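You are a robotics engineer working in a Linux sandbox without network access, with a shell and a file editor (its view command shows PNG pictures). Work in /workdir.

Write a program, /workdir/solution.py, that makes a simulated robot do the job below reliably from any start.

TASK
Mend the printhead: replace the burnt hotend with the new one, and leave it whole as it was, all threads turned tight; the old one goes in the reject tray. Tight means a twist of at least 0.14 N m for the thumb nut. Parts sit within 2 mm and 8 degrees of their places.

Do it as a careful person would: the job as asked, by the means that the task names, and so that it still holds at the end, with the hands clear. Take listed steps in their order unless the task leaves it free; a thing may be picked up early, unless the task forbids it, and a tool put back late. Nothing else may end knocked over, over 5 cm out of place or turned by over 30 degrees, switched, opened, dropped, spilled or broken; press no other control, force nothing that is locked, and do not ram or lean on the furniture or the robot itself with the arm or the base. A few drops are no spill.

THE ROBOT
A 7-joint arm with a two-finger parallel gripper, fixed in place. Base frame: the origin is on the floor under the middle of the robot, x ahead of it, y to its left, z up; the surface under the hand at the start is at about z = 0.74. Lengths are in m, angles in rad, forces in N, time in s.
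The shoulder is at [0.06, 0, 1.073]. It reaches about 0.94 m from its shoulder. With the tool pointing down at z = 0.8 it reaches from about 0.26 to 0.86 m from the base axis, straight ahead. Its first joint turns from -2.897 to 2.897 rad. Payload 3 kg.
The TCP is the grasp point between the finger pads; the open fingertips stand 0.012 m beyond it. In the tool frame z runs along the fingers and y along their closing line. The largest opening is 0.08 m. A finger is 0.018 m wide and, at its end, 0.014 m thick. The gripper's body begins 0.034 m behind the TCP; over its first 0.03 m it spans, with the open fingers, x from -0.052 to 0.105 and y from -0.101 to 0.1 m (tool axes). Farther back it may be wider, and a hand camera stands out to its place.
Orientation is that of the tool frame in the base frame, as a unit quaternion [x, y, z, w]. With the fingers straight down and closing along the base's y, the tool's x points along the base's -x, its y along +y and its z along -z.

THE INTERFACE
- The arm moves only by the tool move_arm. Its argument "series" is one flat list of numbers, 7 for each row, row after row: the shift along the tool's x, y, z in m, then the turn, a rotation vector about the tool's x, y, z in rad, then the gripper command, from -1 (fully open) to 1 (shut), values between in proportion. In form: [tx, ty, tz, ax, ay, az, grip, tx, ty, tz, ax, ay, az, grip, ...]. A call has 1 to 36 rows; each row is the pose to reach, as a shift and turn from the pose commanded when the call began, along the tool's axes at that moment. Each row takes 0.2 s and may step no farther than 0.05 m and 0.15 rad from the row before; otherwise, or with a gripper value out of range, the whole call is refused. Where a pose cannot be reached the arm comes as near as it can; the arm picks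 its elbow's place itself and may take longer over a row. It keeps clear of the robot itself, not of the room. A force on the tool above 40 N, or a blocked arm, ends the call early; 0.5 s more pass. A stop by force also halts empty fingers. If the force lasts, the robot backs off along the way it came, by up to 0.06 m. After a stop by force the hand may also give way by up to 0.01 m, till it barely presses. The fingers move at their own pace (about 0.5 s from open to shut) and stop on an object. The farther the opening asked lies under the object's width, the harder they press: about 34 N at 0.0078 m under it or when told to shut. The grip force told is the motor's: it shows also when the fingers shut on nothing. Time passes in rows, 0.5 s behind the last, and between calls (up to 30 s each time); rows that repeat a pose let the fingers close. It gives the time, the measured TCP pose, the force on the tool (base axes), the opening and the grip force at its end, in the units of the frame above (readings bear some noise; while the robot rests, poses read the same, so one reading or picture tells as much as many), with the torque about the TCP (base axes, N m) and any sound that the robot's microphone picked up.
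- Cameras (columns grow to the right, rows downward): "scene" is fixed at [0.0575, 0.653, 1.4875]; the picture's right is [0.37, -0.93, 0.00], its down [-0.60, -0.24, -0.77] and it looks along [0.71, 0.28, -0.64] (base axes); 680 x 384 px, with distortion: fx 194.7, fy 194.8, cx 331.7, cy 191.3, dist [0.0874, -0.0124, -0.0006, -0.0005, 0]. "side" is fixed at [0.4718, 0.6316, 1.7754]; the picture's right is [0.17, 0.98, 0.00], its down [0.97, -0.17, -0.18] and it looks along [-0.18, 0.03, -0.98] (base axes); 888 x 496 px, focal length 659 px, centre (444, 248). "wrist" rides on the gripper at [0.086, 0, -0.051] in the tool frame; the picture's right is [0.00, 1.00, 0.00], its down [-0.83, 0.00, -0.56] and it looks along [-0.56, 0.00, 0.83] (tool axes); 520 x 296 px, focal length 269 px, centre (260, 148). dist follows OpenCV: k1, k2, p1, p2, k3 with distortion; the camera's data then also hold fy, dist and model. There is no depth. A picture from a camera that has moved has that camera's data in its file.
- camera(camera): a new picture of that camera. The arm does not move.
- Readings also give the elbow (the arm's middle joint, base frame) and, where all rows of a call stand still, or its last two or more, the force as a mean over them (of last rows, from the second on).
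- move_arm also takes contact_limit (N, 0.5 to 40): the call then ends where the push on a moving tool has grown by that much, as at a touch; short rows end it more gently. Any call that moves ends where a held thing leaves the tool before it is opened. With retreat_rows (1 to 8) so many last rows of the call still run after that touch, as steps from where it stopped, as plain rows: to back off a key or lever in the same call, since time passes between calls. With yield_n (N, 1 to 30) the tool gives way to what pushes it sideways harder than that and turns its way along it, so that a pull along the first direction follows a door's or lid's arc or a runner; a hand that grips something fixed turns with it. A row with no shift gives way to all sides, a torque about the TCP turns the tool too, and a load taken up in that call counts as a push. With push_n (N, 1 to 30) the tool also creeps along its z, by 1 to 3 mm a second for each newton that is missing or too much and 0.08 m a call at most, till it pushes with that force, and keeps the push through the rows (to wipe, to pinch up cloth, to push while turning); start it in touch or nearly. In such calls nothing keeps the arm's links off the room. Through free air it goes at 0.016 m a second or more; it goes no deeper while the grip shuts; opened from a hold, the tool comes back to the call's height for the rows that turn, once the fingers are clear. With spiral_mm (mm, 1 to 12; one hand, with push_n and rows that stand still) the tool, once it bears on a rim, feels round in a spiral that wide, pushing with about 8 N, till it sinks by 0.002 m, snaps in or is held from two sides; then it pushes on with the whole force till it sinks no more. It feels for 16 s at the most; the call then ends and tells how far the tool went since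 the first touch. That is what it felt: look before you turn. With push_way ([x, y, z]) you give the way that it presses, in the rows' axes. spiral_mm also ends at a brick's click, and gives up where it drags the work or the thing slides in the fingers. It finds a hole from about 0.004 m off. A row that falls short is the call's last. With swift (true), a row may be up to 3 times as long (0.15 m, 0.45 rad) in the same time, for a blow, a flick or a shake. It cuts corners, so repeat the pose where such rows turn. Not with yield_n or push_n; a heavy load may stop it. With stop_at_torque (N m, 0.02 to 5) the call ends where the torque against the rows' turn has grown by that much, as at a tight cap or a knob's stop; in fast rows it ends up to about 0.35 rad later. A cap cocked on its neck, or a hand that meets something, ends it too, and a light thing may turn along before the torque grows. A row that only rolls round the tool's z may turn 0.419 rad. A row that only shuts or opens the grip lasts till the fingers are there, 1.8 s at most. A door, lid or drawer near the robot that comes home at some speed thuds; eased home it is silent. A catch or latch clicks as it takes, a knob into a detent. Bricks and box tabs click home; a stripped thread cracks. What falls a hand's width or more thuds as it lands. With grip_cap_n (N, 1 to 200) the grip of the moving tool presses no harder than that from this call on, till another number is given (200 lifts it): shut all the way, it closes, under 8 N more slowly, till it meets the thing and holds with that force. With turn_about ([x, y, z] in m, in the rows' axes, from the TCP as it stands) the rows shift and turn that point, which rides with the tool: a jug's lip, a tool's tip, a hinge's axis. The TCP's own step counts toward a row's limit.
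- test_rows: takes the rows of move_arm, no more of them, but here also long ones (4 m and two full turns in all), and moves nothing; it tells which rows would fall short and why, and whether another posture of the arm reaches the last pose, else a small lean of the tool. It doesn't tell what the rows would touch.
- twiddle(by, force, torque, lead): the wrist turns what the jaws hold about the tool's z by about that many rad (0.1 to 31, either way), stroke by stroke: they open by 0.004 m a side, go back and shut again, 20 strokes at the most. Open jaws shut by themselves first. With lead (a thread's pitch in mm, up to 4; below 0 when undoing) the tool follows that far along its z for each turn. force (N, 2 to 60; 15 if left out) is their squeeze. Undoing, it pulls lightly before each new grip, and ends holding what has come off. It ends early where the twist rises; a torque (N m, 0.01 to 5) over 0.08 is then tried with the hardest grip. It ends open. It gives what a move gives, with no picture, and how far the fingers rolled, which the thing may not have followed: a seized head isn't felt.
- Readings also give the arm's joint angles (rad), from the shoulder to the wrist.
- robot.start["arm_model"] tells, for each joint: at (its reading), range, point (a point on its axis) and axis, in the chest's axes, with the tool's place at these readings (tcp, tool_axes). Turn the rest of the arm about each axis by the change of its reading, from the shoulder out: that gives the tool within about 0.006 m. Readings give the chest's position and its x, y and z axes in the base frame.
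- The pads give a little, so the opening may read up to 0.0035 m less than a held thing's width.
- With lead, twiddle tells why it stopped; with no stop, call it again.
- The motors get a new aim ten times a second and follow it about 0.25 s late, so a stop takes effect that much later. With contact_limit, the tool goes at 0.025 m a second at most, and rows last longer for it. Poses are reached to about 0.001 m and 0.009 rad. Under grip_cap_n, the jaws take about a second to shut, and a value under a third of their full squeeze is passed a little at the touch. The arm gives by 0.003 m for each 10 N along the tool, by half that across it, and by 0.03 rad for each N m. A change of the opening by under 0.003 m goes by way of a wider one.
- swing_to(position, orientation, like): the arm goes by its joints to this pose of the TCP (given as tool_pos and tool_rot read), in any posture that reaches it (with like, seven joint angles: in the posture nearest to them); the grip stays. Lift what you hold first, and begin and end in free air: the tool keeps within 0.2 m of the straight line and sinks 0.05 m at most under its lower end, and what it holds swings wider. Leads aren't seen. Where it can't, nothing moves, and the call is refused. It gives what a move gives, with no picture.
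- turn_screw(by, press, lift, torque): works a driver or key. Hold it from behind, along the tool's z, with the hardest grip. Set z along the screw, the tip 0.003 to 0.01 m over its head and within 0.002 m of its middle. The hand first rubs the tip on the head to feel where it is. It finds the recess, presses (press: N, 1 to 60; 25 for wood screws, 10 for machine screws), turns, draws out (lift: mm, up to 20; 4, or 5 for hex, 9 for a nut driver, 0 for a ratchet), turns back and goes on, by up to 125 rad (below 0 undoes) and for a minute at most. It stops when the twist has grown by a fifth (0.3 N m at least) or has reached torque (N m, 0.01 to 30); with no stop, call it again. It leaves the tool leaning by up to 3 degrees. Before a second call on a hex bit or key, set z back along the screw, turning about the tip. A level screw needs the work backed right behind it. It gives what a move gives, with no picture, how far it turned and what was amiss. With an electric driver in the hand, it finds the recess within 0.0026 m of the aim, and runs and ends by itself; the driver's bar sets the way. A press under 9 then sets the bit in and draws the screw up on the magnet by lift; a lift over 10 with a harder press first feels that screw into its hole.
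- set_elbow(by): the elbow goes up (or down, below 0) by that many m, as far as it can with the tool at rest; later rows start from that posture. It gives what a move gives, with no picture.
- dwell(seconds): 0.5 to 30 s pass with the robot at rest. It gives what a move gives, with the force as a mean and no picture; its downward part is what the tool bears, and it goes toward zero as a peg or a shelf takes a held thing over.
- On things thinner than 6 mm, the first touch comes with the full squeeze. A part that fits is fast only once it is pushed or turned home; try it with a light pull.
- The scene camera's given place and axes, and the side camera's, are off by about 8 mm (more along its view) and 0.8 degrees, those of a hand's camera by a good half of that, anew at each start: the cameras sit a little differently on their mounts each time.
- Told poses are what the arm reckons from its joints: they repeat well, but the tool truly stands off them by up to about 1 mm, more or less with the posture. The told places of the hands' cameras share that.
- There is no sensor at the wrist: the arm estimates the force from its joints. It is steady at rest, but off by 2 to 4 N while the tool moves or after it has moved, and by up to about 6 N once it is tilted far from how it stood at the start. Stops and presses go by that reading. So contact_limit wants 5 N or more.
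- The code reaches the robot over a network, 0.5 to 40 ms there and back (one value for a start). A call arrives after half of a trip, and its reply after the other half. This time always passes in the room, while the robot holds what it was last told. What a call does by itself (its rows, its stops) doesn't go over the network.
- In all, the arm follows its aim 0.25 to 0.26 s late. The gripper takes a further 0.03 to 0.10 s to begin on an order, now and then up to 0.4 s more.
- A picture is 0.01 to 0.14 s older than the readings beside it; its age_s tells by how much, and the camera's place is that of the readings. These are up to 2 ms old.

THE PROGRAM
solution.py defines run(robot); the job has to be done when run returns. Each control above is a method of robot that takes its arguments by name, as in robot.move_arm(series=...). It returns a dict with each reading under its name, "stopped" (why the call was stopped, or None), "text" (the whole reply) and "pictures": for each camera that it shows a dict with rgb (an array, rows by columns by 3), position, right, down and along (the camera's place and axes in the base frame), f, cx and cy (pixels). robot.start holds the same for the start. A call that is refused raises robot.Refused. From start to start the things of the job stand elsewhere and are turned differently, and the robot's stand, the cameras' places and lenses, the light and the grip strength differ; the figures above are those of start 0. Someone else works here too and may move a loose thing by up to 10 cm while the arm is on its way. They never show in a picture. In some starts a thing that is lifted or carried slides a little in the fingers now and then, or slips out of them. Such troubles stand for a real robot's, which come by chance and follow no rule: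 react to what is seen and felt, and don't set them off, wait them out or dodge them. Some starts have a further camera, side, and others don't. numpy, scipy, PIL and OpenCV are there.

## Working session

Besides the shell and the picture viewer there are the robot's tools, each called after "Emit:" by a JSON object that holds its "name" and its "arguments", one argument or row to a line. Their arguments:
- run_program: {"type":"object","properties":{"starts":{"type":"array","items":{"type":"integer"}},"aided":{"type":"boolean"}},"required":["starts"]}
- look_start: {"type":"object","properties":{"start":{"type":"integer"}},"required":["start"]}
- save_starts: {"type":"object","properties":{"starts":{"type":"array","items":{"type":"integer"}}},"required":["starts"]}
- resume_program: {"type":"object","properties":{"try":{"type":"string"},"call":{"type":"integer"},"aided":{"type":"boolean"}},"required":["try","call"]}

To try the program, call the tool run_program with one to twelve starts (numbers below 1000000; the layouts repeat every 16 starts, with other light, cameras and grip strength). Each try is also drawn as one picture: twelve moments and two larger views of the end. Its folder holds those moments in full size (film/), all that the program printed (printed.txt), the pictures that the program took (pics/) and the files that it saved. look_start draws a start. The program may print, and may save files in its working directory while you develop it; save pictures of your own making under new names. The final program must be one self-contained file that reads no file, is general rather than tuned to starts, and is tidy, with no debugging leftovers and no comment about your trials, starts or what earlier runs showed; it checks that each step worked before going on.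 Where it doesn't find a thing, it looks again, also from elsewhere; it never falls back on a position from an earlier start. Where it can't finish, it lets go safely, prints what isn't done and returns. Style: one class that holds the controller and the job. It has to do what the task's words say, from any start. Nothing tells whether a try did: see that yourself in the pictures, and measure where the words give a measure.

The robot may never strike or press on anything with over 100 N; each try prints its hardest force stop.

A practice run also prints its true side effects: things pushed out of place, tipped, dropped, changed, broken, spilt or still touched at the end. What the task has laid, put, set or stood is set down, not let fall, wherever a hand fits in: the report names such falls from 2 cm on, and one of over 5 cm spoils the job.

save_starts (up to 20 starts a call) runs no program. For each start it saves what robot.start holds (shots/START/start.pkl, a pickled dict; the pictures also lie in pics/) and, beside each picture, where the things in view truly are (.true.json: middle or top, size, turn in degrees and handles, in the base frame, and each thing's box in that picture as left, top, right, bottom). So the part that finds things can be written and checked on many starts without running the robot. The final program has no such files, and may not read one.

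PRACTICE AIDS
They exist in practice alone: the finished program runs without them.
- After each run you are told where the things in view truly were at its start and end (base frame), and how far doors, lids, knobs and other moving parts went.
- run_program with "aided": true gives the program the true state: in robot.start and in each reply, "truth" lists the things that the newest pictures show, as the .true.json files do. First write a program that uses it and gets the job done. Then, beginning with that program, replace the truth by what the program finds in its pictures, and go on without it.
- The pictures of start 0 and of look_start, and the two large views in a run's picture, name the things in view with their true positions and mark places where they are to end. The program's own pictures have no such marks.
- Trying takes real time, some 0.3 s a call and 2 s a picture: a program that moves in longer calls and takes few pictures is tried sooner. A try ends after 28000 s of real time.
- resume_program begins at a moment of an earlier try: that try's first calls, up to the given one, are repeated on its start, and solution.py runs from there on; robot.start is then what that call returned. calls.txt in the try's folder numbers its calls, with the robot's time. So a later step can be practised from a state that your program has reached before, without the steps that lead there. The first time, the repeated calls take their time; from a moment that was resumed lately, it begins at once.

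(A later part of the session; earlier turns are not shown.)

View /workdir/pics/a.png

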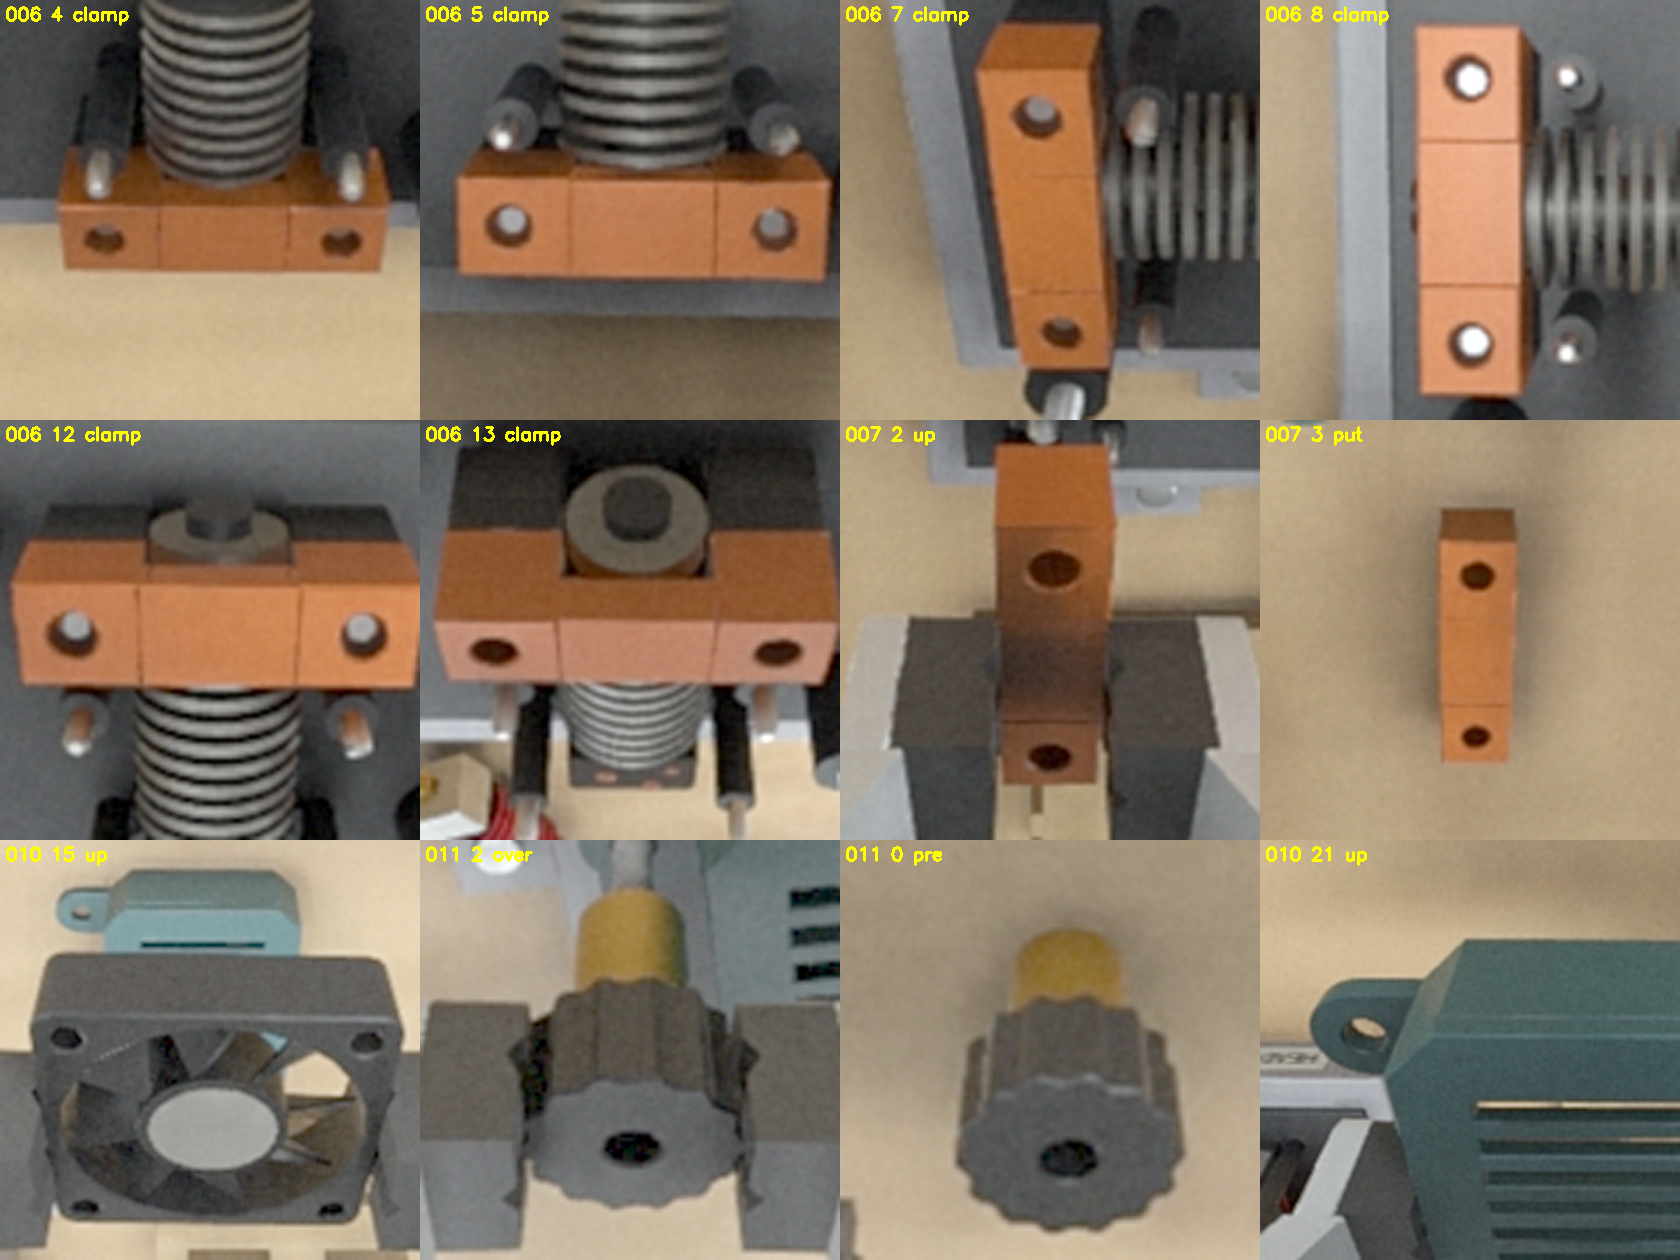

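```bash
cd /workdir; ls; ls dev runs; cat dev/base.py; cat dev/vis.py
```

```text
dev
mont.py
pics
runs
shots
solution.py
start0
util.py
dev:
base.py
e1.py
e10.py
e2.py
e3.py
e4.py
e5.py
e6.py
e7.py
e8.py
e9.py
g0.py
g1.pkl
g1.py
g2.pkl
g2.py
g3.pkl
g3.py
g4.py
geo.py
orth.py
vis.py

runs:
002_start7
003_start7
004_start7
005_start7
006_start7
007_start7
008_start7
010_start7
011_start7
012_start7
013_start0
013_start10
013_start11
013_start12
013_start13
013_start15
013_start2
013_start3
013_start4
013_start5
013_start6
013_start8
import numpy as np, pickle, os, time
from scipy.spatial.transform import Rotation as Rot
def Rz(a):
    c,s=np.cos(a),np.sin(a); return np.array([[c,-s,0],[s,c,0],[0,0,1.]])
def pr(*a):
    open('moves.txt','a').write(' '.join(map(str,a))+'\n')
FLIP=np.diag([-1.,1,-1])
def down(yaw,tilt=(0,0)):
    return Rz(yaw)@FLIP@Rot.from_rotvec([tilt[0],tilt[1],0]).as_matrix()
class Dev:
    def __init__(s,robot):
        s.r=robot; s.last=robot.start; s.truth=robot.start.get('truth'); s.n=0; s.log=[]
        s.g=-1.; s.sync()
    def meas(s):
        return np.array(s.last['tool_pos']),Rot.from_quat(s.last['tool_rot']).as_matrix()
    def sync(s):
        s.p,s.R=s.meas()
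        q=Rot.from_matrix(s.R@FLIP).as_quat(); y=2*np.arctan2(q[2],q[3])
        g=np.arctan2(s.p[1],s.p[0]-0.06)-s.last['joint angles'][6]
        s.yaw=y+2*np.pi*np.round((g-y)/2/np.pi)
        s.tilt=Rot.from_matrix((Rz(s.yaw)@FLIP).T@s.R).as_rotvec()[:2]
    def take(s,o,tag=''):
        s.last=o
        if o.get('truth'): s.truth=o['truth']
        known=('time','tool_pos','tool_rot','contact_force','moment','width','gripper_force','joint','elbow','chest','stops so')
        if True: pr(tag,'t',o.get('time'),o.get('tool_pos'),'F',o.get('contact_force'),'M',o.get('moment'),'w',o.get('width'),o.get('gripper_force'),'j7',o['joint angles'][6],[l for l in o['text'].split('\n') if not l.startswith(known)])
        return o
    def gw(s,w): return float(np.clip(1-2*w/0.08,-1,1))
    def go(s,p=None,yaw=None,tilt=None,w=None,step=0.04,astep=0.14,hold=0,tag='go',**kw):
        p=s.p if p is None else np.array(p,float); yaw=s.yaw if yaw is None else yaw; tilt=s.tilt if tilt is None else np.array(tilt,float)
        if w is not None: s.g=s.gw(w)
        while True:
            n=max(1,int(np.ceil(max(np.linalg.norm(p-s.p)/step,np.hypot(yaw-s.yaw,np.linalg.norm(tilt-s.tilt))/astep)-1e-9)))
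            m=min(n,20)
            P=[(s.p+(p-s.p)*k/n,s.yaw+(yaw-s.yaw)*k/n,s.tilt+(tilt-s.tilt)*k/n) for k in range(1,m+1)]
            rows=[list(s.R.T@(a-s.p))+list(Rot.from_matrix(s.R.T@down(b,c)).as_rotvec())+[s.g] for a,b,c in P]
            if m==n: rows+=[rows[-1]]*hold
            o=s.take(s.r.move_arm(series=[float(x) for r in rows for x in r],**kw),tag)
            if 'out of reach' in o['text']: raise RuntimeError('reach')
            if o['stopped']:
                if 'on the row' in o['stopped']:
                    u=(p-s.p)/np.linalg.norm(p-s.p); s.p=s.p+u*(u@(s.meas()[0]-s.p))
                else: s.sync()
                return o
            s.p,s.yaw,s.tilt=P[-1]; s.R=down(s.yaw,s.tilt)
            if m==n: return o
    def roll(s,seq,**kw):
        rows=[];y=s.yaw
        for kind,v in seq:
            if kind=='w': s.g=s.gw(v); rows.append([0,0,0,0,0,-(y-s.yaw),s.g])
            else:
                n=int(np.ceil(abs(v-y)/0.415))
                rows+=[[0,0,0,0,0,-(y+(v-y)*k/n-s.yaw),s.g] for k in range(1,n+1)]; y=v
        o=s.take(s.r.move_arm(series=[float(x) for r in rows for x in r],**kw),'roll')
        if 'out of reach' in o['text']: raise RuntimeError('reach')
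        if o['stopped']: s.sync()
        else: s.yaw=y; s.R=down(s.yaw,s.tilt)
        return o
    def snap(s,tag,cam='wrist'):
        o=s.r.camera(camera=cam)
        if o.get('truth'): s.truth=o['truth']
        pic=o['pictures'][cam]
        s.log.append(dict(tag=tag,cam=cam,pic=pic,read={k:v for k,v in s.last.items() if k not in('pictures',)},cmd=(s.p,s.R),truth=o.get('truth')))
        pickle.dump(s.log,open('log.pkl','wb'))
        return pic
    def thing(s,name):
        T=s.truth['things'] if isinstance(s.truth,dict) else s.truth
        return [t for t in T if t['name']==name]
    def show(s,name):
        print('   ',name,[(t['centre'],t['yaw'],t['tilt']) for t in s.thing(name)])
    def look(s,tag,X,yaw,pitch,dist):
        R=down(yaw,(0,pitch))
        p=X-R@(np.array([0.086,0,-0.051])+np.array([-0.56,0,0.83])*dist)
        s.go(p,yaw,(0,pitch),hold=1); s.snap(tag)
    def exact(s,p,n=3,tol=0.0002):
        p=np.array(p,float)
        for _ in range(n):
            m,R=s.meas(); e=p-m
            pr('   err',(e*1000).round(2),np.degrees(Rot.from_matrix(s.R@R.T).as_rotvec()).round(2))
            if np.linalg.norm(e[:2])<tol: break
            s.go(s.p+e*[1,1,0],hold=1,tag='fix')
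    def aim(s,p,n=3,tol=0.00025):
        p=np.array(p,float); c=p.copy()
        t=np.array([-p[1],p[0]-0.06,0]); t/=np.linalg.norm(t)
        for _ in range(n):
            back=c+0.003*t+[0,0,0.005]
            P=[back,back,(back+c)/2,c,c]
            rows=[list(s.R.T@(a-s.p))+[0,0,0,s.g] for a in P]
            s.take(s.r.move_arm(series=[float(x) for r in rows for x in r]),'aim'); s.p=c.copy()
            m,R=s.meas(); e=p-m
            pr('   err',(e*1000).round(2),np.degrees(Rot.from_matrix(s.R@R.T).as_rotvec()).round(2))
            if np.linalg.norm(e)<tol: break
            c=c+e
import numpy as np, cv2
from collections import namedtuple
from scipy.spatial.transform import Rotation
MM=0.001
def pose(position=(0,0,0),turn=(0,0,0)):
    T=np.eye(4); T[:3,:3]=Rotation.from_rotvec(turn).as_matrix(); T[:3,3]=position; return T
def inverse(T):
    I=np.eye(4); I[:3,:3]=T[:3,:3].T; I[:3,3]=-T[:3,:3].T@T[:3,3]; return I
def apply(T,P): return np.asarray(P)@T[:3,:3].T+T[:3,3]
Solid=namedtuple('Solid','corners planes edges')
Model=namedtuple('Model','solids planes starts edges index share')
def prism(outline,lo,hi,axis=2,smooth=False,rims=(True,True),sides=True):
    o=np.asarray(outline,float); n=len(o); t=np.roll(o,-1,0)-o
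    side=np.c_[t[:,1],-t[:,0],np.zeros(n)]; side/=np.linalg.norm(side,axis=1)[:,None]
    a,b=np.c_[o,np.full(n,lo)]*MM,np.c_[o,np.full(n,hi)]*MM
    up=np.tile([0,0,1.],(n,1)); one=np.ones((n,3))
    edges=[np.zeros((0,5,3))]
    if rims[0]: edges.append(np.stack([a,np.roll(a,-1,0),side,-up,one],1))
    if rims[1]: edges.append(np.stack([b,np.roll(b,-1,0),side,up,one],1))
    if sides: edges.append(np.stack([a,b,side,np.roll(side,1,0),one*(not smooth)],1))
    normals=np.r_[side,[[0,0,-1],[0,0,1]]]; offs=np.r_[(side*a).sum(1),-lo*MM,hi*MM]
    order=np.roll([0,1,2],axis+1)
    return Solid(np.r_[a,b][:,order],np.c_[normals[:,order],offs],np.concatenate(edges)[:,:,order])
def rect(x0,x1,y0,y1): return [(x0,y0),(x1,y0),(x1,y1),(x0,y1)]
def circle(x,y,r,n=16):
    a=np.arange(n)*2*np.pi/n; return np.c_[x+r*np.cos(a),y+r*np.sin(a)]
def box(x0,x1,y0,y1,z0,z1,**kw): return prism(rect(x0,x1,y0,y1),z0,z1,**kw)
def rod(x,y,r,lo,hi,axis=2,n=16,**kw): return prism(circle(x,y,r,n),lo,hi,axis,smooth=True,**kw)
def mark(outline,level,axis=2,facing=1,closed=True):
    a=np.c_[np.asarray(outline,float),np.full(len(outline),level)]*MM; up=np.tile([0,0,float(facing)],(len(a),1))
    e=np.stack([a,np.roll(a,-1,0),up,up,np.ones_like(a)],1)[:,:,np.roll([0,1,2],axis+1)]
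    return e if closed else e[:-1]
def model(solids,marks=(),spacing=2.0):
    edges=np.concatenate([s.edges for s in solids]+list(marks))
    count=np.maximum(1,np.round(np.linalg.norm(edges[:,1]-edges[:,0],axis=1)/(spacing*MM))).astype(int)
    index=np.repeat(np.arange(len(edges)),count); share=np.concatenate([(np.arange(c)+.5)/c for c in count])
    return Model(solids,np.concatenate([s.planes for s in solids]),np.cumsum([0]+[len(s.planes) for s in solids[:-1]]),edges,index,share)
def samples(m,index=None,share=None):
    if index is None: index,share=m.index,m.share
    e=m.edges[index]; return e[:,0]+(e[:,1]-e[:,0])*share[:,None]
def hidden(m,points,eye):
    ray=eye-points; ray/=np.linalg.norm(ray,axis=1)[:,None]
    gap=m.planes[:,3]-0.15*MM-points@m.planes[:,:3].T; rate=ray@m.planes[:,:3].T
    rate[np.abs(rate)<1e-9]=1e-9; t=gap/rate
    enter=np.maximum.reduceat(np.where(rate<0,t,0),m.starts,axis=1); leave=np.minimum.reduceat(np.where(rate>0,t,9),m.starts,axis=1)
    return (leave>np.maximum(enter,0)).any(1)
class View:
    def __init__(s,pic):
        s.T=np.eye(4); s.T[:3,:3]=Rotation.from_matrix(np.c_[pic['right'],pic['down'],pic['along']]).as_matrix(); s.T[:3,3]=pic['position']
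        s.f=pic['f']; s.c=np.array([pic['cx']-.5,pic['cy']-.5]); s.rgb=pic['rgb']
        s.img=cv2.GaussianBlur(pic['rgb'].astype(np.float32),(0,0),0.6)
    def px(s,P): return s.c+s.f*P[...,:2]/np.maximum(P[...,2:],1e-3)
def visible(view,m,T,blockers=()):
    P=samples(m); e=m.edges[m.index]; eye=inverse(T)[:3,3]; to=eye-P; to/=np.linalg.norm(to,axis=1)[:,None]
    a,b=(to*e[:,2]).sum(1),(to*e[:,3]).sum(1)
    C=apply(T,P); q=view.px(C); h,w=view.img.shape[:2]
    ok=((a*b<0)|((e[:,4,0]>0)&(np.minimum(a,b)>0.15)))&(C[:,2]>0.02)&(q[:,0]>2)&(q[:,1]>2)&(q[:,0]<w-3)&(q[:,1]<h-3)
    k=np.flatnonzero(ok); k=k[~hidden(m,P[k],eye)]
    for bm,bT in blockers:
        I=inverse(bT); k=k[~hidden(bm,apply(I,C[k]),I[:3,3])]
    t=e[k,1]-e[k,0]; t=view.px(apply(T,P[k]+1e-4*t/np.linalg.norm(t,axis=1)[:,None]))-q[k]
    t/=np.linalg.norm(t,axis=1)[:,None]+1e-12
    return k,q[k],t[:,::-1]*[1,-1]
def match(view,m,T,reach,blockers=()):
    k,q,n=visible(view,m,T,blockers)
    if not len(k): return k,q,n,np.zeros(0)
    s=np.arange(-reach-1.5,reach+1.6,0.5); prof=0
    for side in(-1,0,1):
        g=((q+side*n[:,::-1]*[1,-1])[:,None]+n[:,None]*s[:,None]).astype(np.float32)
        prof=prof+cv2.remap(view.img,g[...,0],g[...,1],cv2.INTER_LINEAR,borderMode=cv2.BORDER_REPLICATE)/3
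    G=np.linalg.norm(prof[:,2:]-prof[:,:-2],axis=2); s=s[1:-1]
    peak=(G[:,1:-1]>=G[:,2:])&(G[:,1:-1]>G[:,:-2])
    rel=G/(prof[:,1:-1].mean(2)+25)
    score=np.where(peak,np.minimum(rel[:,1:-1],0.35)*np.exp(-0.5*(s[1:-1]/(0.75*reach))**2),0)
    j=score.argmax(1)+1; r=np.arange(len(k)); l,c,u=G[r,j-1],G[r,j],G[r,j+1]
    off=s[j]+0.25*(l-u)/np.minimum(l-2*c+u,-1e-6)*(score.max(1)>0)
    w=np.clip((rel[r,j]-0.05)/0.15,0,1)*(score.max(1)>0)
    return k,q+n*off[:,None],n,w
def overlay(view,items,sc=3,crop=None,gamma=0.7):
    im=(255*(view.rgb[:,:,::-1]/255.)**gamma).astype(np.uint8); im=cv2.resize(im,None,fx=sc,fy=sc,interpolation=cv2.INTER_CUBIC)
    for i,(m,T) in enumerate(items):
        k,q,n=visible(view,m,T,[b for j,b in enumerate(items) if j!=i])
        for p in (q+.5)*sc-.5: cv2.circle(im,(int(round(p[0])),int(round(p[1]))),1,(0,255,0),-1)
    if crop: im=im[int(crop[1]*sc):int(crop[3]*sc),int(crop[0]*sc):int(crop[2]*sc)]
    return im
```

```bash
cd /workdir; cat util.py mont.py; cat dev/geo.py; cat dev/e10.py
```

```text
import pickle,json,cv2,numpy as np
def load(s):
    d=pickle.load(open(f'/workdir/shots/{s}/start.pkl','rb'))
    T={}
    for c in d['pictures']:
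        for th in json.load(open(f'/workdir/shots/{s}/pics/000_{c}.true.json'))['things']:
            T[(th['name'],tuple(th.get('centre',th.get('top'))))]=th
    return d,list(T.values())
def proj(p,X):
    X=np.atleast_2d(X)-np.array(p['position'])
    z=X@np.array(p['along']);x=X@np.array(p['right'])/z;y=X@np.array(p['down'])/z
    if p.get('dist') is not None:
        k1,k2,p1,p2,k3=p['dist'];r=x*x+y*y;g=1+k1*r+k2*r*r+k3*r**3
        x,y=x*g+2*p1*x*y+p2*(r+2*x*x),y*g+p1*(r+2*y*y)+2*p2*x*y
    return np.c_[p['cx']+p['f']*x,p['cy']+p.get('fy',p['f'])*y]
def ortho(p,c,half,z,res,yaw=0):
    n=int(2*half/res);u=(np.arange(n)-n/2+.5)*res
    U,V=np.meshgrid(u,-u);cs,sn=np.cos(yaw),np.sin(yaw)
    X=np.c_[(c[0]+cs*U-sn*V).ravel(),(c[1]+sn*U+cs*V).ravel(),np.full(n*n,z)]
    q=proj(p,X).astype(np.float32)-0.5
    return cv2.remap(p['rgb'],q[:,0].reshape(n,n),q[:,1].reshape(n,n),cv2.INTER_CUBIC)
import sys,pickle,cv2,numpy as np
def mont(ims,cols,out='/workdir/pics/a.png'):
    h=max(i.shape[0] for i in ims);w=max(i.shape[1] for i in ims)
    rows=(len(ims)+cols-1)//cols
    M=np.zeros((rows*h,cols*w,3),np.uint8)
    for k,i in enumerate(ims):
        M[k//cols*h:k//cols*h+i.shape[0],k%cols*w:k%cols*w+i.shape[1]]=i
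    cv2.imwrite(out,M)
if __name__=='__main__':
    L=pickle.load(open(sys.argv[1]+'/log.pkl','rb'))
    idx=eval(sys.argv[2]); sc=float(sys.argv[3]); cols=int(sys.argv[4])
    crop=eval(sys.argv[5]) if len(sys.argv)>5 else None
    ims=[]
    for i in idx:
        im=L[i]['pic']['rgb'][:,:,::-1]
        if crop: im=im[crop[1]:crop[3],crop[0]:crop[2]]
        im=cv2.resize(im,None,fx=sc,fy=sc,interpolation=cv2.INTER_CUBIC)
        cv2.putText(im,f"{i} {L[i]['tag']}",(5,20),0,0.6,(0,255,255),2); ims.append(im)
    mont(ims,cols)
import sys,pickle; sys.path[:0]=['/workdir','/workdir/dev']
from vis import *
from mont import mont
def solve(x,res,sig,x0,iters=3,scale=0.7):
    for _ in range(iters):
        r,w=res(x); J=np.stack([(res(x+np.eye(len(x))[i]*1e-3*min(sig[i],1))[0]-r)/(1e-3*min(sig[i],1)) for i in range(len(x))],1)
        W=w/(1+(r/scale)**2)
        A=J.T@(J*W[:,None])+np.diag(1/sig**2); x=x-np.linalg.solve(A,J.T@(W*r)+(x-x0)/sig**2)
    return x,r,w,A
def geofit(groups,build,par,free,reaches,he=None,hesig=(4,4,4,.5,.5,.5),headsig=(5,5,.01,.01,.01,3),head0=None,hx=None):
    """groups: list of (view,stage); build(par,stage)->model in head frame"""
    names=list(free); x0=np.r_[np.zeros(6) if he is None else he,np.zeros(6) if hx is None else hx,[par[n] for n in names]]; x=x0.copy()
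    sig=np.r_[hesig,headsig,np.full(len(names),2.)]
    def parts(x):
        p=dict(par); p.update(zip(names,x[12:])); D=pose(x[:3]*MM,np.radians(x[3:6])); Hd=head0@pose(x[6:9]*MM,np.radians(x[9:12]))
        M={st:build(p,st) for st in set(g[1] for g in groups)}
        return p,[(v,M[st],inverse(v.T@D)@Hd) for v,st in groups]
    for reach in reaches:
        _,it=parts(x); ms=[(match(v,m,T,reach),m) for v,m,T in it]
        def res(x):
            _,it=parts(x); R=[];W=[]
            for (v,m,T),((k,q,n,w),m0) in zip(it,ms):
                R.append(((v.px(apply(T,samples(m,m0.index[k],m0.share[k])))-q)*n).sum(1)); W.append(w)
            return np.concatenate(R),np.concatenate(W)
        x,r,w,A=solve(x,res,sig,x0,2,max(0.4,reach/4))
    p,it=parts(x)
    print('med',np.median(abs(r[w>.5])).round(3),'n',len(r),'he',x[:6].round(2),'head',x[6:12].round(2)); print({n:round(float(p[n]),2) for n in names})
    return x,p,it
def logs(n): 
    import glob; return pickle.load(open(glob.glob(f'/workdir/runs/{n:03d}_*/log.pkl')[0],'rb'))
def geofit2(groups,build,par,free,reaches,Ts,vsig=(.6,.6,.6,.2,.2,.2)):
    """Ts: camera-from-model per view (refined, with a prior); shape free"""
    names=list(free); n=len(names); s0=np.array([par[k] for k in names],float); s=s0.copy(); X=np.zeros((len(groups),6)); vs=np.array(vsig)
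    def mods(s):
        p=dict(par); p.update(zip(names,s)); return p,{st:build(p,st) for st in set(g[1] for g in groups)}
    TT=lambda i,x: Ts[i]@pose(x[:3]*MM,np.radians(x[3:]))
    for reach in reaches:
        p,M0=mods(s); ms=[match(v,M0[st],TT(i,X[i]),reach) for i,(v,st) in enumerate(groups)]
        def r1(i,M,x):
            v,st=groups[i]; k,q,nn,w=ms[i]
            return ((v.px(apply(TT(i,x),samples(M[st],M0[st].index[k],M0[st].share[k])))-q)*nn).sum(1)
        for _ in range(2):
            _,M=mods(s); Ms=[mods(s+np.eye(n)[j]*1e-3)[1] for j in range(n)]
            A=np.diag(np.r_[np.full(n,1/.5**2),np.tile(1/vs**2,len(groups))*10]); b=A@np.r_[s-s0,X.ravel()]; R=[]
            for i in range(len(groups)):
                r=r1(i,M,X[i]); J=np.stack([r1(i,m,X[i])-r for m in Ms]+[r1(i,M,X[i]+np.eye(6)[j]*1e-3)-r for j in range(6)],1)/1e-3
                W=ms[i][3]/(1+(r/max(.4,reach/4))**2); ix=np.r_[np.arange(n),n+6*i+np.arange(6)]
                A[np.ix_(ix,ix)]+=J.T@(J*W[:,None]); b[ix]+=J.T@(W*r); R.append(r[ms[i][3]>.5])
            d=np.linalg.solve(A,b); s=s-d[:n]; X=X-d[n:].reshape(-1,6)
    p,M=mods(s); print('med',np.median(abs(np.concatenate(R))).round(3),'view sd',X.std(0).round(2),'mean',X.mean(0).round(2)); print({k:round(float(p[k]),2) for k in names})
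    return p,[(v,M[st],TT(i,X[i])) for i,(v,st) in enumerate(groups)]
def run(robot):
    d=Dev(robot)
    def get(n):
        t=d.thing(n); return t[0] if t else None
    c=get('slatted cowl'); h=get('new hotend')
    yaw=np.radians(c['yaw']); C=np.array(c['centre']); C[2]=0
    H=lambda x,y,z: C+Rz(yaw)@np.array([x,y,z])
    psi=yaw+np.pi/2; az=np.arctan2(C[1],C[0]-0.06)
    def look(tag,X,y,pt,ds):
        try: d.look(tag,X,y,pt,ds)
        except RuntimeError: d.sync(); print('reach',tag)
    look('first',C+[0,0,0.76],az,0,0.30)
    look('map',H(-0.13,-0.06,0.74),psi,0.25,0.40)
    d.snap('side','side'); d.snap('scene','scene')
    look('map',H(0.13,-0.06,0.74),psi,0.25,0.40)
    look('map',H(0,0.05,0.74),psi,0.2,0.34)
    for a,pt,ds in((0,0.4,0.17),(0,0,0.17),(-1.2,0,0.17),(0,0,0.17),(1.4,0,0.17),(2.8,0,0.17)):
        look('cal',H(0,0,0.785),psi+a,pt,ds)
    d.snap('side','side'); d.snap('scene','scene')
    X=np.array(h['centre']); az=np.arctan2(X[1],X[0]-0.06)
    d.go(d.p+[0,0,0.04])
    for a,pt,ds in((1.5,0,0.22),(0,0,0.22),(-1.3,0,0.22)):
        look('hot',X,az+a,pt,ds)
    d.go(w=0.03,hold=2); d.snap('fingers')
```

```bash
cd /workdir; cat dev/g2.py dev/g3.py dev/g4.py; cat dev/e9.py; cat dev/orth.py
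```

```text
from geo import *
par=dict(nx=52,ny0=-53,ny1=47,nz=18.5,px=44,py0=-40,py1=38,pz=21.5,tx=74,ty0=-15,ty1=9,tz=3,cx=26.5,cy=37,ch=6.4,cz=61,cz0=42,sx=17,s0=-24.8,sp=6.2,sw=1.5,
  sy=23,nutx=35,nr=10.7,nz0=64,nz1=75,br=6.5,ez=46,er=7,ez0=43,pr=6,pz1=42,str=2,stz=57,
  fy=-7,fz0=47,fz1=57,fh=20,hub=7.8,ring=19,fhr=1.7,fpx=16,fpr=2.75,fpin=1.3,fpz=54,
  kx=22,ky0=15,ky1=27,kz0=37,kz1=50,khx=16,khr=2.4,kpr=1.7,kpz=47,kin=9,
  hz=36,hr=11,hy0=-13,hy1=13,bx=10,bz=8,by0=-26.5,by1=-16,c1=18,c2=24,c3=28,c4=30,cr=8,gr=6,tr=4,sdx=12.5,sdy0=-20,sdy1=-15,sdz=34)
def build(p,st):
    g=type('P',(),p); M=[]
    S=[box(-g.nx,g.nx,g.ny0,g.ny1,0,g.nz,rims=(False,True)),box(-g.px,g.px,g.py0,g.py1,g.nz,g.pz,rims=(True,True),sides=False),box(-g.tx,g.tx,g.ty0,g.ty1,0,g.tz,rims=(False,True),sides=False)]
    for s in(1,-1):
        S.append(rod(s*g.nutx,-s*g.sy,g.pr,g.pz,g.pz1,rims=(False,True)))
        if st!='all': S.append(rod(s*g.nutx,-s*g.sy,g.str,g.pz1,g.stz,rims=(False,False)))
        if st in('all','cowl'): S.append(rod(s*g.nutx,-s*g.sy,g.er,g.ez0,g.ez))
        if st=='all': S+=[rod(s*g.nutx,-s*g.sy,g.nr,g.nz0,g.nz1),rod(s*g.nutx,-s*g.sy,g.br,g.ez,g.nz0,rims=(True,False))]
    if st in('all','cowl'):
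        x,y,c=g.cx,g.cy,g.ch
        S.append(prism([(-x+c,-y),(x-c,-y),(x,-y+c),(x,y-c),(x-c,y),(-x+c,y),(-x,y-c),(-x,-y+c)],g.cz0,g.cz))
        M+=[mark(rect(-g.sx,g.sx,g.s0+g.sp*i-g.sw,g.s0+g.sp*i+g.sw),g.cz) for i in range(9)]
        return model(S,M)
    C=[(a*g.fpx,g.fy+b*g.fpx) for a in(1,-1) for b in(1,-1)]
    S+=[rod(*c,g.fpr,g.pz,g.fz0,rims=(False,True)) for c in C]
    if st=='fan':
        S.append(box(-g.fh,g.fh,g.fy-g.fh,g.fy+g.fh,g.fz0,g.fz1)); M+=[mark(circle(0,g.fy,g.hub,24),g.fz1),mark(circle(0,g.fy,g.ring,32),g.fz1)]+[mark(circle(*c,g.fhr,8),g.fz1) for c in C]
    else: S+=[rod(*c,g.fpin,g.fz0,g.fpz,rims=(False,False),n=12) for c in C]
    if st in('fan','clamp'):
        S.append(box(-g.kx,g.kx,g.ky0,g.ky1,g.kz0,g.kz1)); M+=[mark(circle(s*g.khx,(g.ky0+g.ky1)/2,g.khr,12),g.kz1) for s in(1,-1)]
    else: S+=[rod(s*g.khx,(g.ky0+g.ky1)/2,g.kpr,g.kz0,g.kpz,rims=(False,True),n=12) for s in(1,-1)]
    S+=[box(g.kin,g.kx,g.ky0,g.ky1,g.pz,g.kz0),box(-g.kx,-g.kin,g.ky0,g.ky1,g.pz,g.kz0)]
    S+=[box(-g.bx,g.bx,g.by0,g.by1,g.hz-g.bz,g.hz+g.bz),rod(g.hz,0,g.hr,g.hy0,g.hy1,1,24),rod(g.hz,0,g.cr,g.hy1,g.c1,1,24),rod(g.hz,0,g.gr,g.c1,g.c2,1,24),rod(g.hz,0,g.cr,g.c2,g.c3,1,24),rod(g.hz,0,g.tr,g.c3,g.c4,1,24)]
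    S.append(box(-g.sdx,g.sdx,g.sdy0,g.sdy1,g.pz,g.sdz))
    return model(S,M,1.5)
if __name__=='__main__':
    G=[(View(logs(2)[i]['pic']),'all') for i in (1,2,3,4,5,7,8,11,13,14)]
    L=logs(5); G+=[(View(L[i]['pic']),'cowl') for i in (12,13,14)]+[(View(L[i]['pic']),'fan') for i in range(19,28)]
    L=logs(6); G+=[(View(L[i]['pic']),'clamp') for i in range(4,14)]
    L=logs(7); G+=[(View(L[i]['pic']),'old') for i in [4,5,6,7]+list(range(13,23))]
    x,_=pickle.load(open('g1.pkl','rb')); H0=pose((0.7327,0.01,0.74),(0,0,-np.pi/2))@pose(x[6:9]*MM,np.radians(x[9:12])); D=pose(x[:3]*MM,np.radians(x[3:6]))
    free=[k for k in par if k not in('cz','nutx','sy','stz','fpz','hz')]
    p,it=geofit2(G,build,par,free,[4,3,3,2,2,1.5],[inverse(v.T@D)@H0 for v,_ in G])
    pickle.dump((p,[i[2] for i in it]),open('g2.pkl','wb'))
    mont([overlay(it[i][0],[it[i][1:]],3.8,(150,40,370,240),0.55) for i in (12,19,37,42)],2)
from geo import *
import g2
p2,_=pickle.load(open('g2.pkl','rb'))
par=dict(p2); par.update(wi=11,wo=12.5,wy0=-20,wy1=-15,wz=33,padx=10,pady0=-25,pady1=-16,padz=28,gi=7,gy0=18.6,gy1=23.6,gz=36,gfz=30)
def build(p,st):
    g=type('P',(),p); M=[]
    S=[box(-g.nx,g.nx,g.ny0,g.ny1,0,g.nz,rims=(False,True)),box(-g.px,g.px,g.py0,g.py1,g.nz,g.pz,rims=(True,True),sides=False),box(-g.tx,g.tx,g.ty0,g.ty1,0,g.tz,rims=(False,True),sides=False)]
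    for s in(1,-1):
        S.append(rod(s*g.nutx,-s*g.sy,g.pr,g.pz,g.pz1,rims=(False,True)))
        S.append(rod(s*g.nutx,-s*g.sy,g.str,g.pz1,g.stz,rims=(False,False)))
    C=[(a*g.fpx,g.fy+b*g.fpx) for a in(1,-1) for b in(1,-1)]
    S+=[rod(*c,g.fpr,g.pz,g.fz0,rims=(False,True)) for c in C]
    S+=[rod(*c,g.fpin,g.fz0,g.fpz,rims=(False,False),n=12) for c in C]
    S+=[rod(s*g.khx,(g.ky0+g.ky1)/2,g.kpr,g.kz0,g.kpz,rims=(False,True),n=12) for s in(1,-1)]
    S+=[box(g.kin,g.kx,g.ky0,g.ky1,g.pz,g.kz0),box(-g.kx,-g.kin,g.ky0,g.ky1,g.pz,g.kz0)]
    S+=[box(g.wi,g.wo,g.wy0,g.wy1,g.pz,g.wz),box(-g.wo,-g.wi,g.wy0,g.wy1,g.pz,g.wz),box(-g.padx,g.padx,g.pady0,g.pady1,g.pz,g.padz)]
    S+=[box(g.gi,g.kin,g.gy0,g.gy1,g.pz,g.gz),box(-g.kin,-g.gi,g.gy0,g.gy1,g.pz,g.gz),box(-g.gi,g.gi,g.gy0,g.gy1,g.pz,g.gfz)]
    return model(S,M,1.0)
if __name__=='__main__':
    L=logs(8); G=[(View(L[i]['pic']),'e') for i in range(5,14)]
    x,_=pickle.load(open('g1.pkl','rb')); H0=pose((0.7327,0.01,0.74),(0,0,-np.pi/2))@pose(x[6:9]*MM,np.radians(x[9:12])); D=pose(x[:3]*MM,np.radians(x[3:6]))
    free='wi wo wy0 wy1 wz padx pady0 pady1 padz gi gy0 gy1 gz gfz kin kx ky0 ky1 kz0 kpr kpz nz pz'.split()
    p,it=geofit2(G,build,par,free,[3,2,2,1.5,1.5,1.2],[inverse(v.T@D)@H0 for v,_ in G])
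    pickle.dump((p,[i[2] for i in it]),open('g3.pkl','wb'))
    mont([overlay(it[i][0],[it[i][1:]],5,(180,50,350,220),0.4) for i in (0,1,4,7)],2)
from geo import *
par=dict(bx=10,bz=8,by0=-26,by1=-15,f0=-12,fp=3.4,ft=1.2,hr=11,c0=13,c1=18,c2=24,c3=28,c4=30,cr=8,gr=6,tr=4,nr=3.7,ny=-29,core=5,br=1.5)
def build(p,st):
    g=type('P',(),p)
    S=[box(-g.bx,g.bx,g.by0,g.by1,-g.bz,g.bz),rod(0,0,g.cr,g.c0,g.c1,1,24),rod(0,0,g.gr,g.c1,g.c2,1,24),rod(0,0,g.cr,g.c2,g.c3,1,24),rod(0,0,g.tr,g.c3,g.c4,1,24),rod(0,0,g.nr,g.ny,g.by0,1,12)]
    S+=[rod(0,0,g.hr,g.f0,g.c0,1,24)]
    return model(S,[],1.0)
if __name__=='__main__':
    L=logs(2); G=[(View(L[i]['pic']),'e') for i in range(16,24)]
    x,_=pickle.load(open('g1.pkl','rb')); D=pose(x[:3]*MM,np.radians(x[3:6]))
    H0=pose((0.619,0.045,0.751),(0,0,np.radians(120)))@pose((0,0.001,0))
    x2,p,it=geofit(G,build,par,[],[8,6,4,3,2],he=x[:6],hesig=np.full(6,.01),headsig=(3,3,1,2,5,3),head0=H0)
    H1=H0@pose(x2[6:9]*MM,np.radians(x2[9:12])); print(H1.round(4), np.degrees(Rotation.from_matrix(H1[:3,:3]).as_euler('ZXY')))
    p,it=geofit2(G,build,par,[k for k in par if k not in('c2','fp','ft','core','br')],[3,2,2,1.5],[i[2] for i in it])
    ims=[]
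    for v,m,T in it:
        c=v.px(T[:3,3]); ims.append(overlay(v,[(m,T)],4,(max(0,c[0]-70),max(0,c[1]-70),c[0]+70,c[1]+70),0.7))
    mont(ims,3)
def run(robot):
    d=Dev(robot)
    def twist(tag,n=10,sec=0.5):
        M=[]
        for _ in range(n):
            d.last=robot.dwell(seconds=sec); M.append(d.last['moment'])
        M=np.array(M); pr(tag,'Mz',M[:,2].mean().round(3),'sd',M.std(0).round(3),'j7',d.last['joint angles'][6],'yaw',round(d.yaw,3),'w',d.last['width'],d.last['gripper_force'],d.last.get('sound'))
    def nut():
        d.snap('n'); pr('   ',[(t['centre'],t['yaw']) for t in d.thing('thumb nut') if t['centre'][1]<0])
    d.g=d.gw(0.036)
    d.go([0.7102,-0.0248,0.8152],step=0.02,hold=1)
    twist('open'); twist('open long',5,3); pr(d.last['text']); pr(d.last.keys())
    d.go(w=0.0,hold=1,grip_cap_n=200); twist('shut'); nut()
    for k in range(12):
        d.roll([('y',d.yaw-0.04)]); twist('cw')
        if k%2: nut()
    d.go(w=0.034,hold=1); twist('open'); d.go(w=0.0,hold=1); twist('shut'); nut()
    for k in range(12):
        d.roll([('y',d.yaw+0.06)]); twist('ccw',8)
        if k%2: nut()
    d.go(w=0.034,hold=1); d.go(d.p+[0,0,0.04])
import sys; sys.path.insert(0,'/workdir')
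from util import *
from mont import mont
def grid(im,half,res,stepmm=10):
    n=im.shape[0]
    for k in range(-int(half*1000)//stepmm*stepmm,int(half*1000)+1,stepmm):
        u=int(round(n/2+k/1000/res))
        cv2.line(im,(u,0),(u,8),(0,255,255),1); cv2.putText(im,str(k),(u-10,22),0,0.4,(0,255,255),1)
        v=int(round(n/2-k/1000/res))
        cv2.line(im,(0,v),(8,v),(0,255,255),1); cv2.putText(im,str(k),(10,v+4),0,0.4,(0,255,255),1)
        for j in range(-int(half*1000)//stepmm*stepmm,int(half*1000)+1,stepmm):
            cv2.circle(im,(u,int(round(n/2-j/1000/res))),1,(0,255,0),-1)
    return im
if __name__=='__main__':
    L=pickle.load(open('runs/007_start7/log.pkl','rb')); L2=pickle.load(open('runs/002_start7/log.pkl','rb'))
    ims=[]
    for p,z in((L[5]['pic'],0.763),(L2[2]['pic'],0.801)):
        ims.append(grid(ortho(p,(0.7327,0.01),0.08,z,0.0002,-np.pi/2)[:,:,::-1].copy(),0.08,0.0002))
    mont(ims,2)
```

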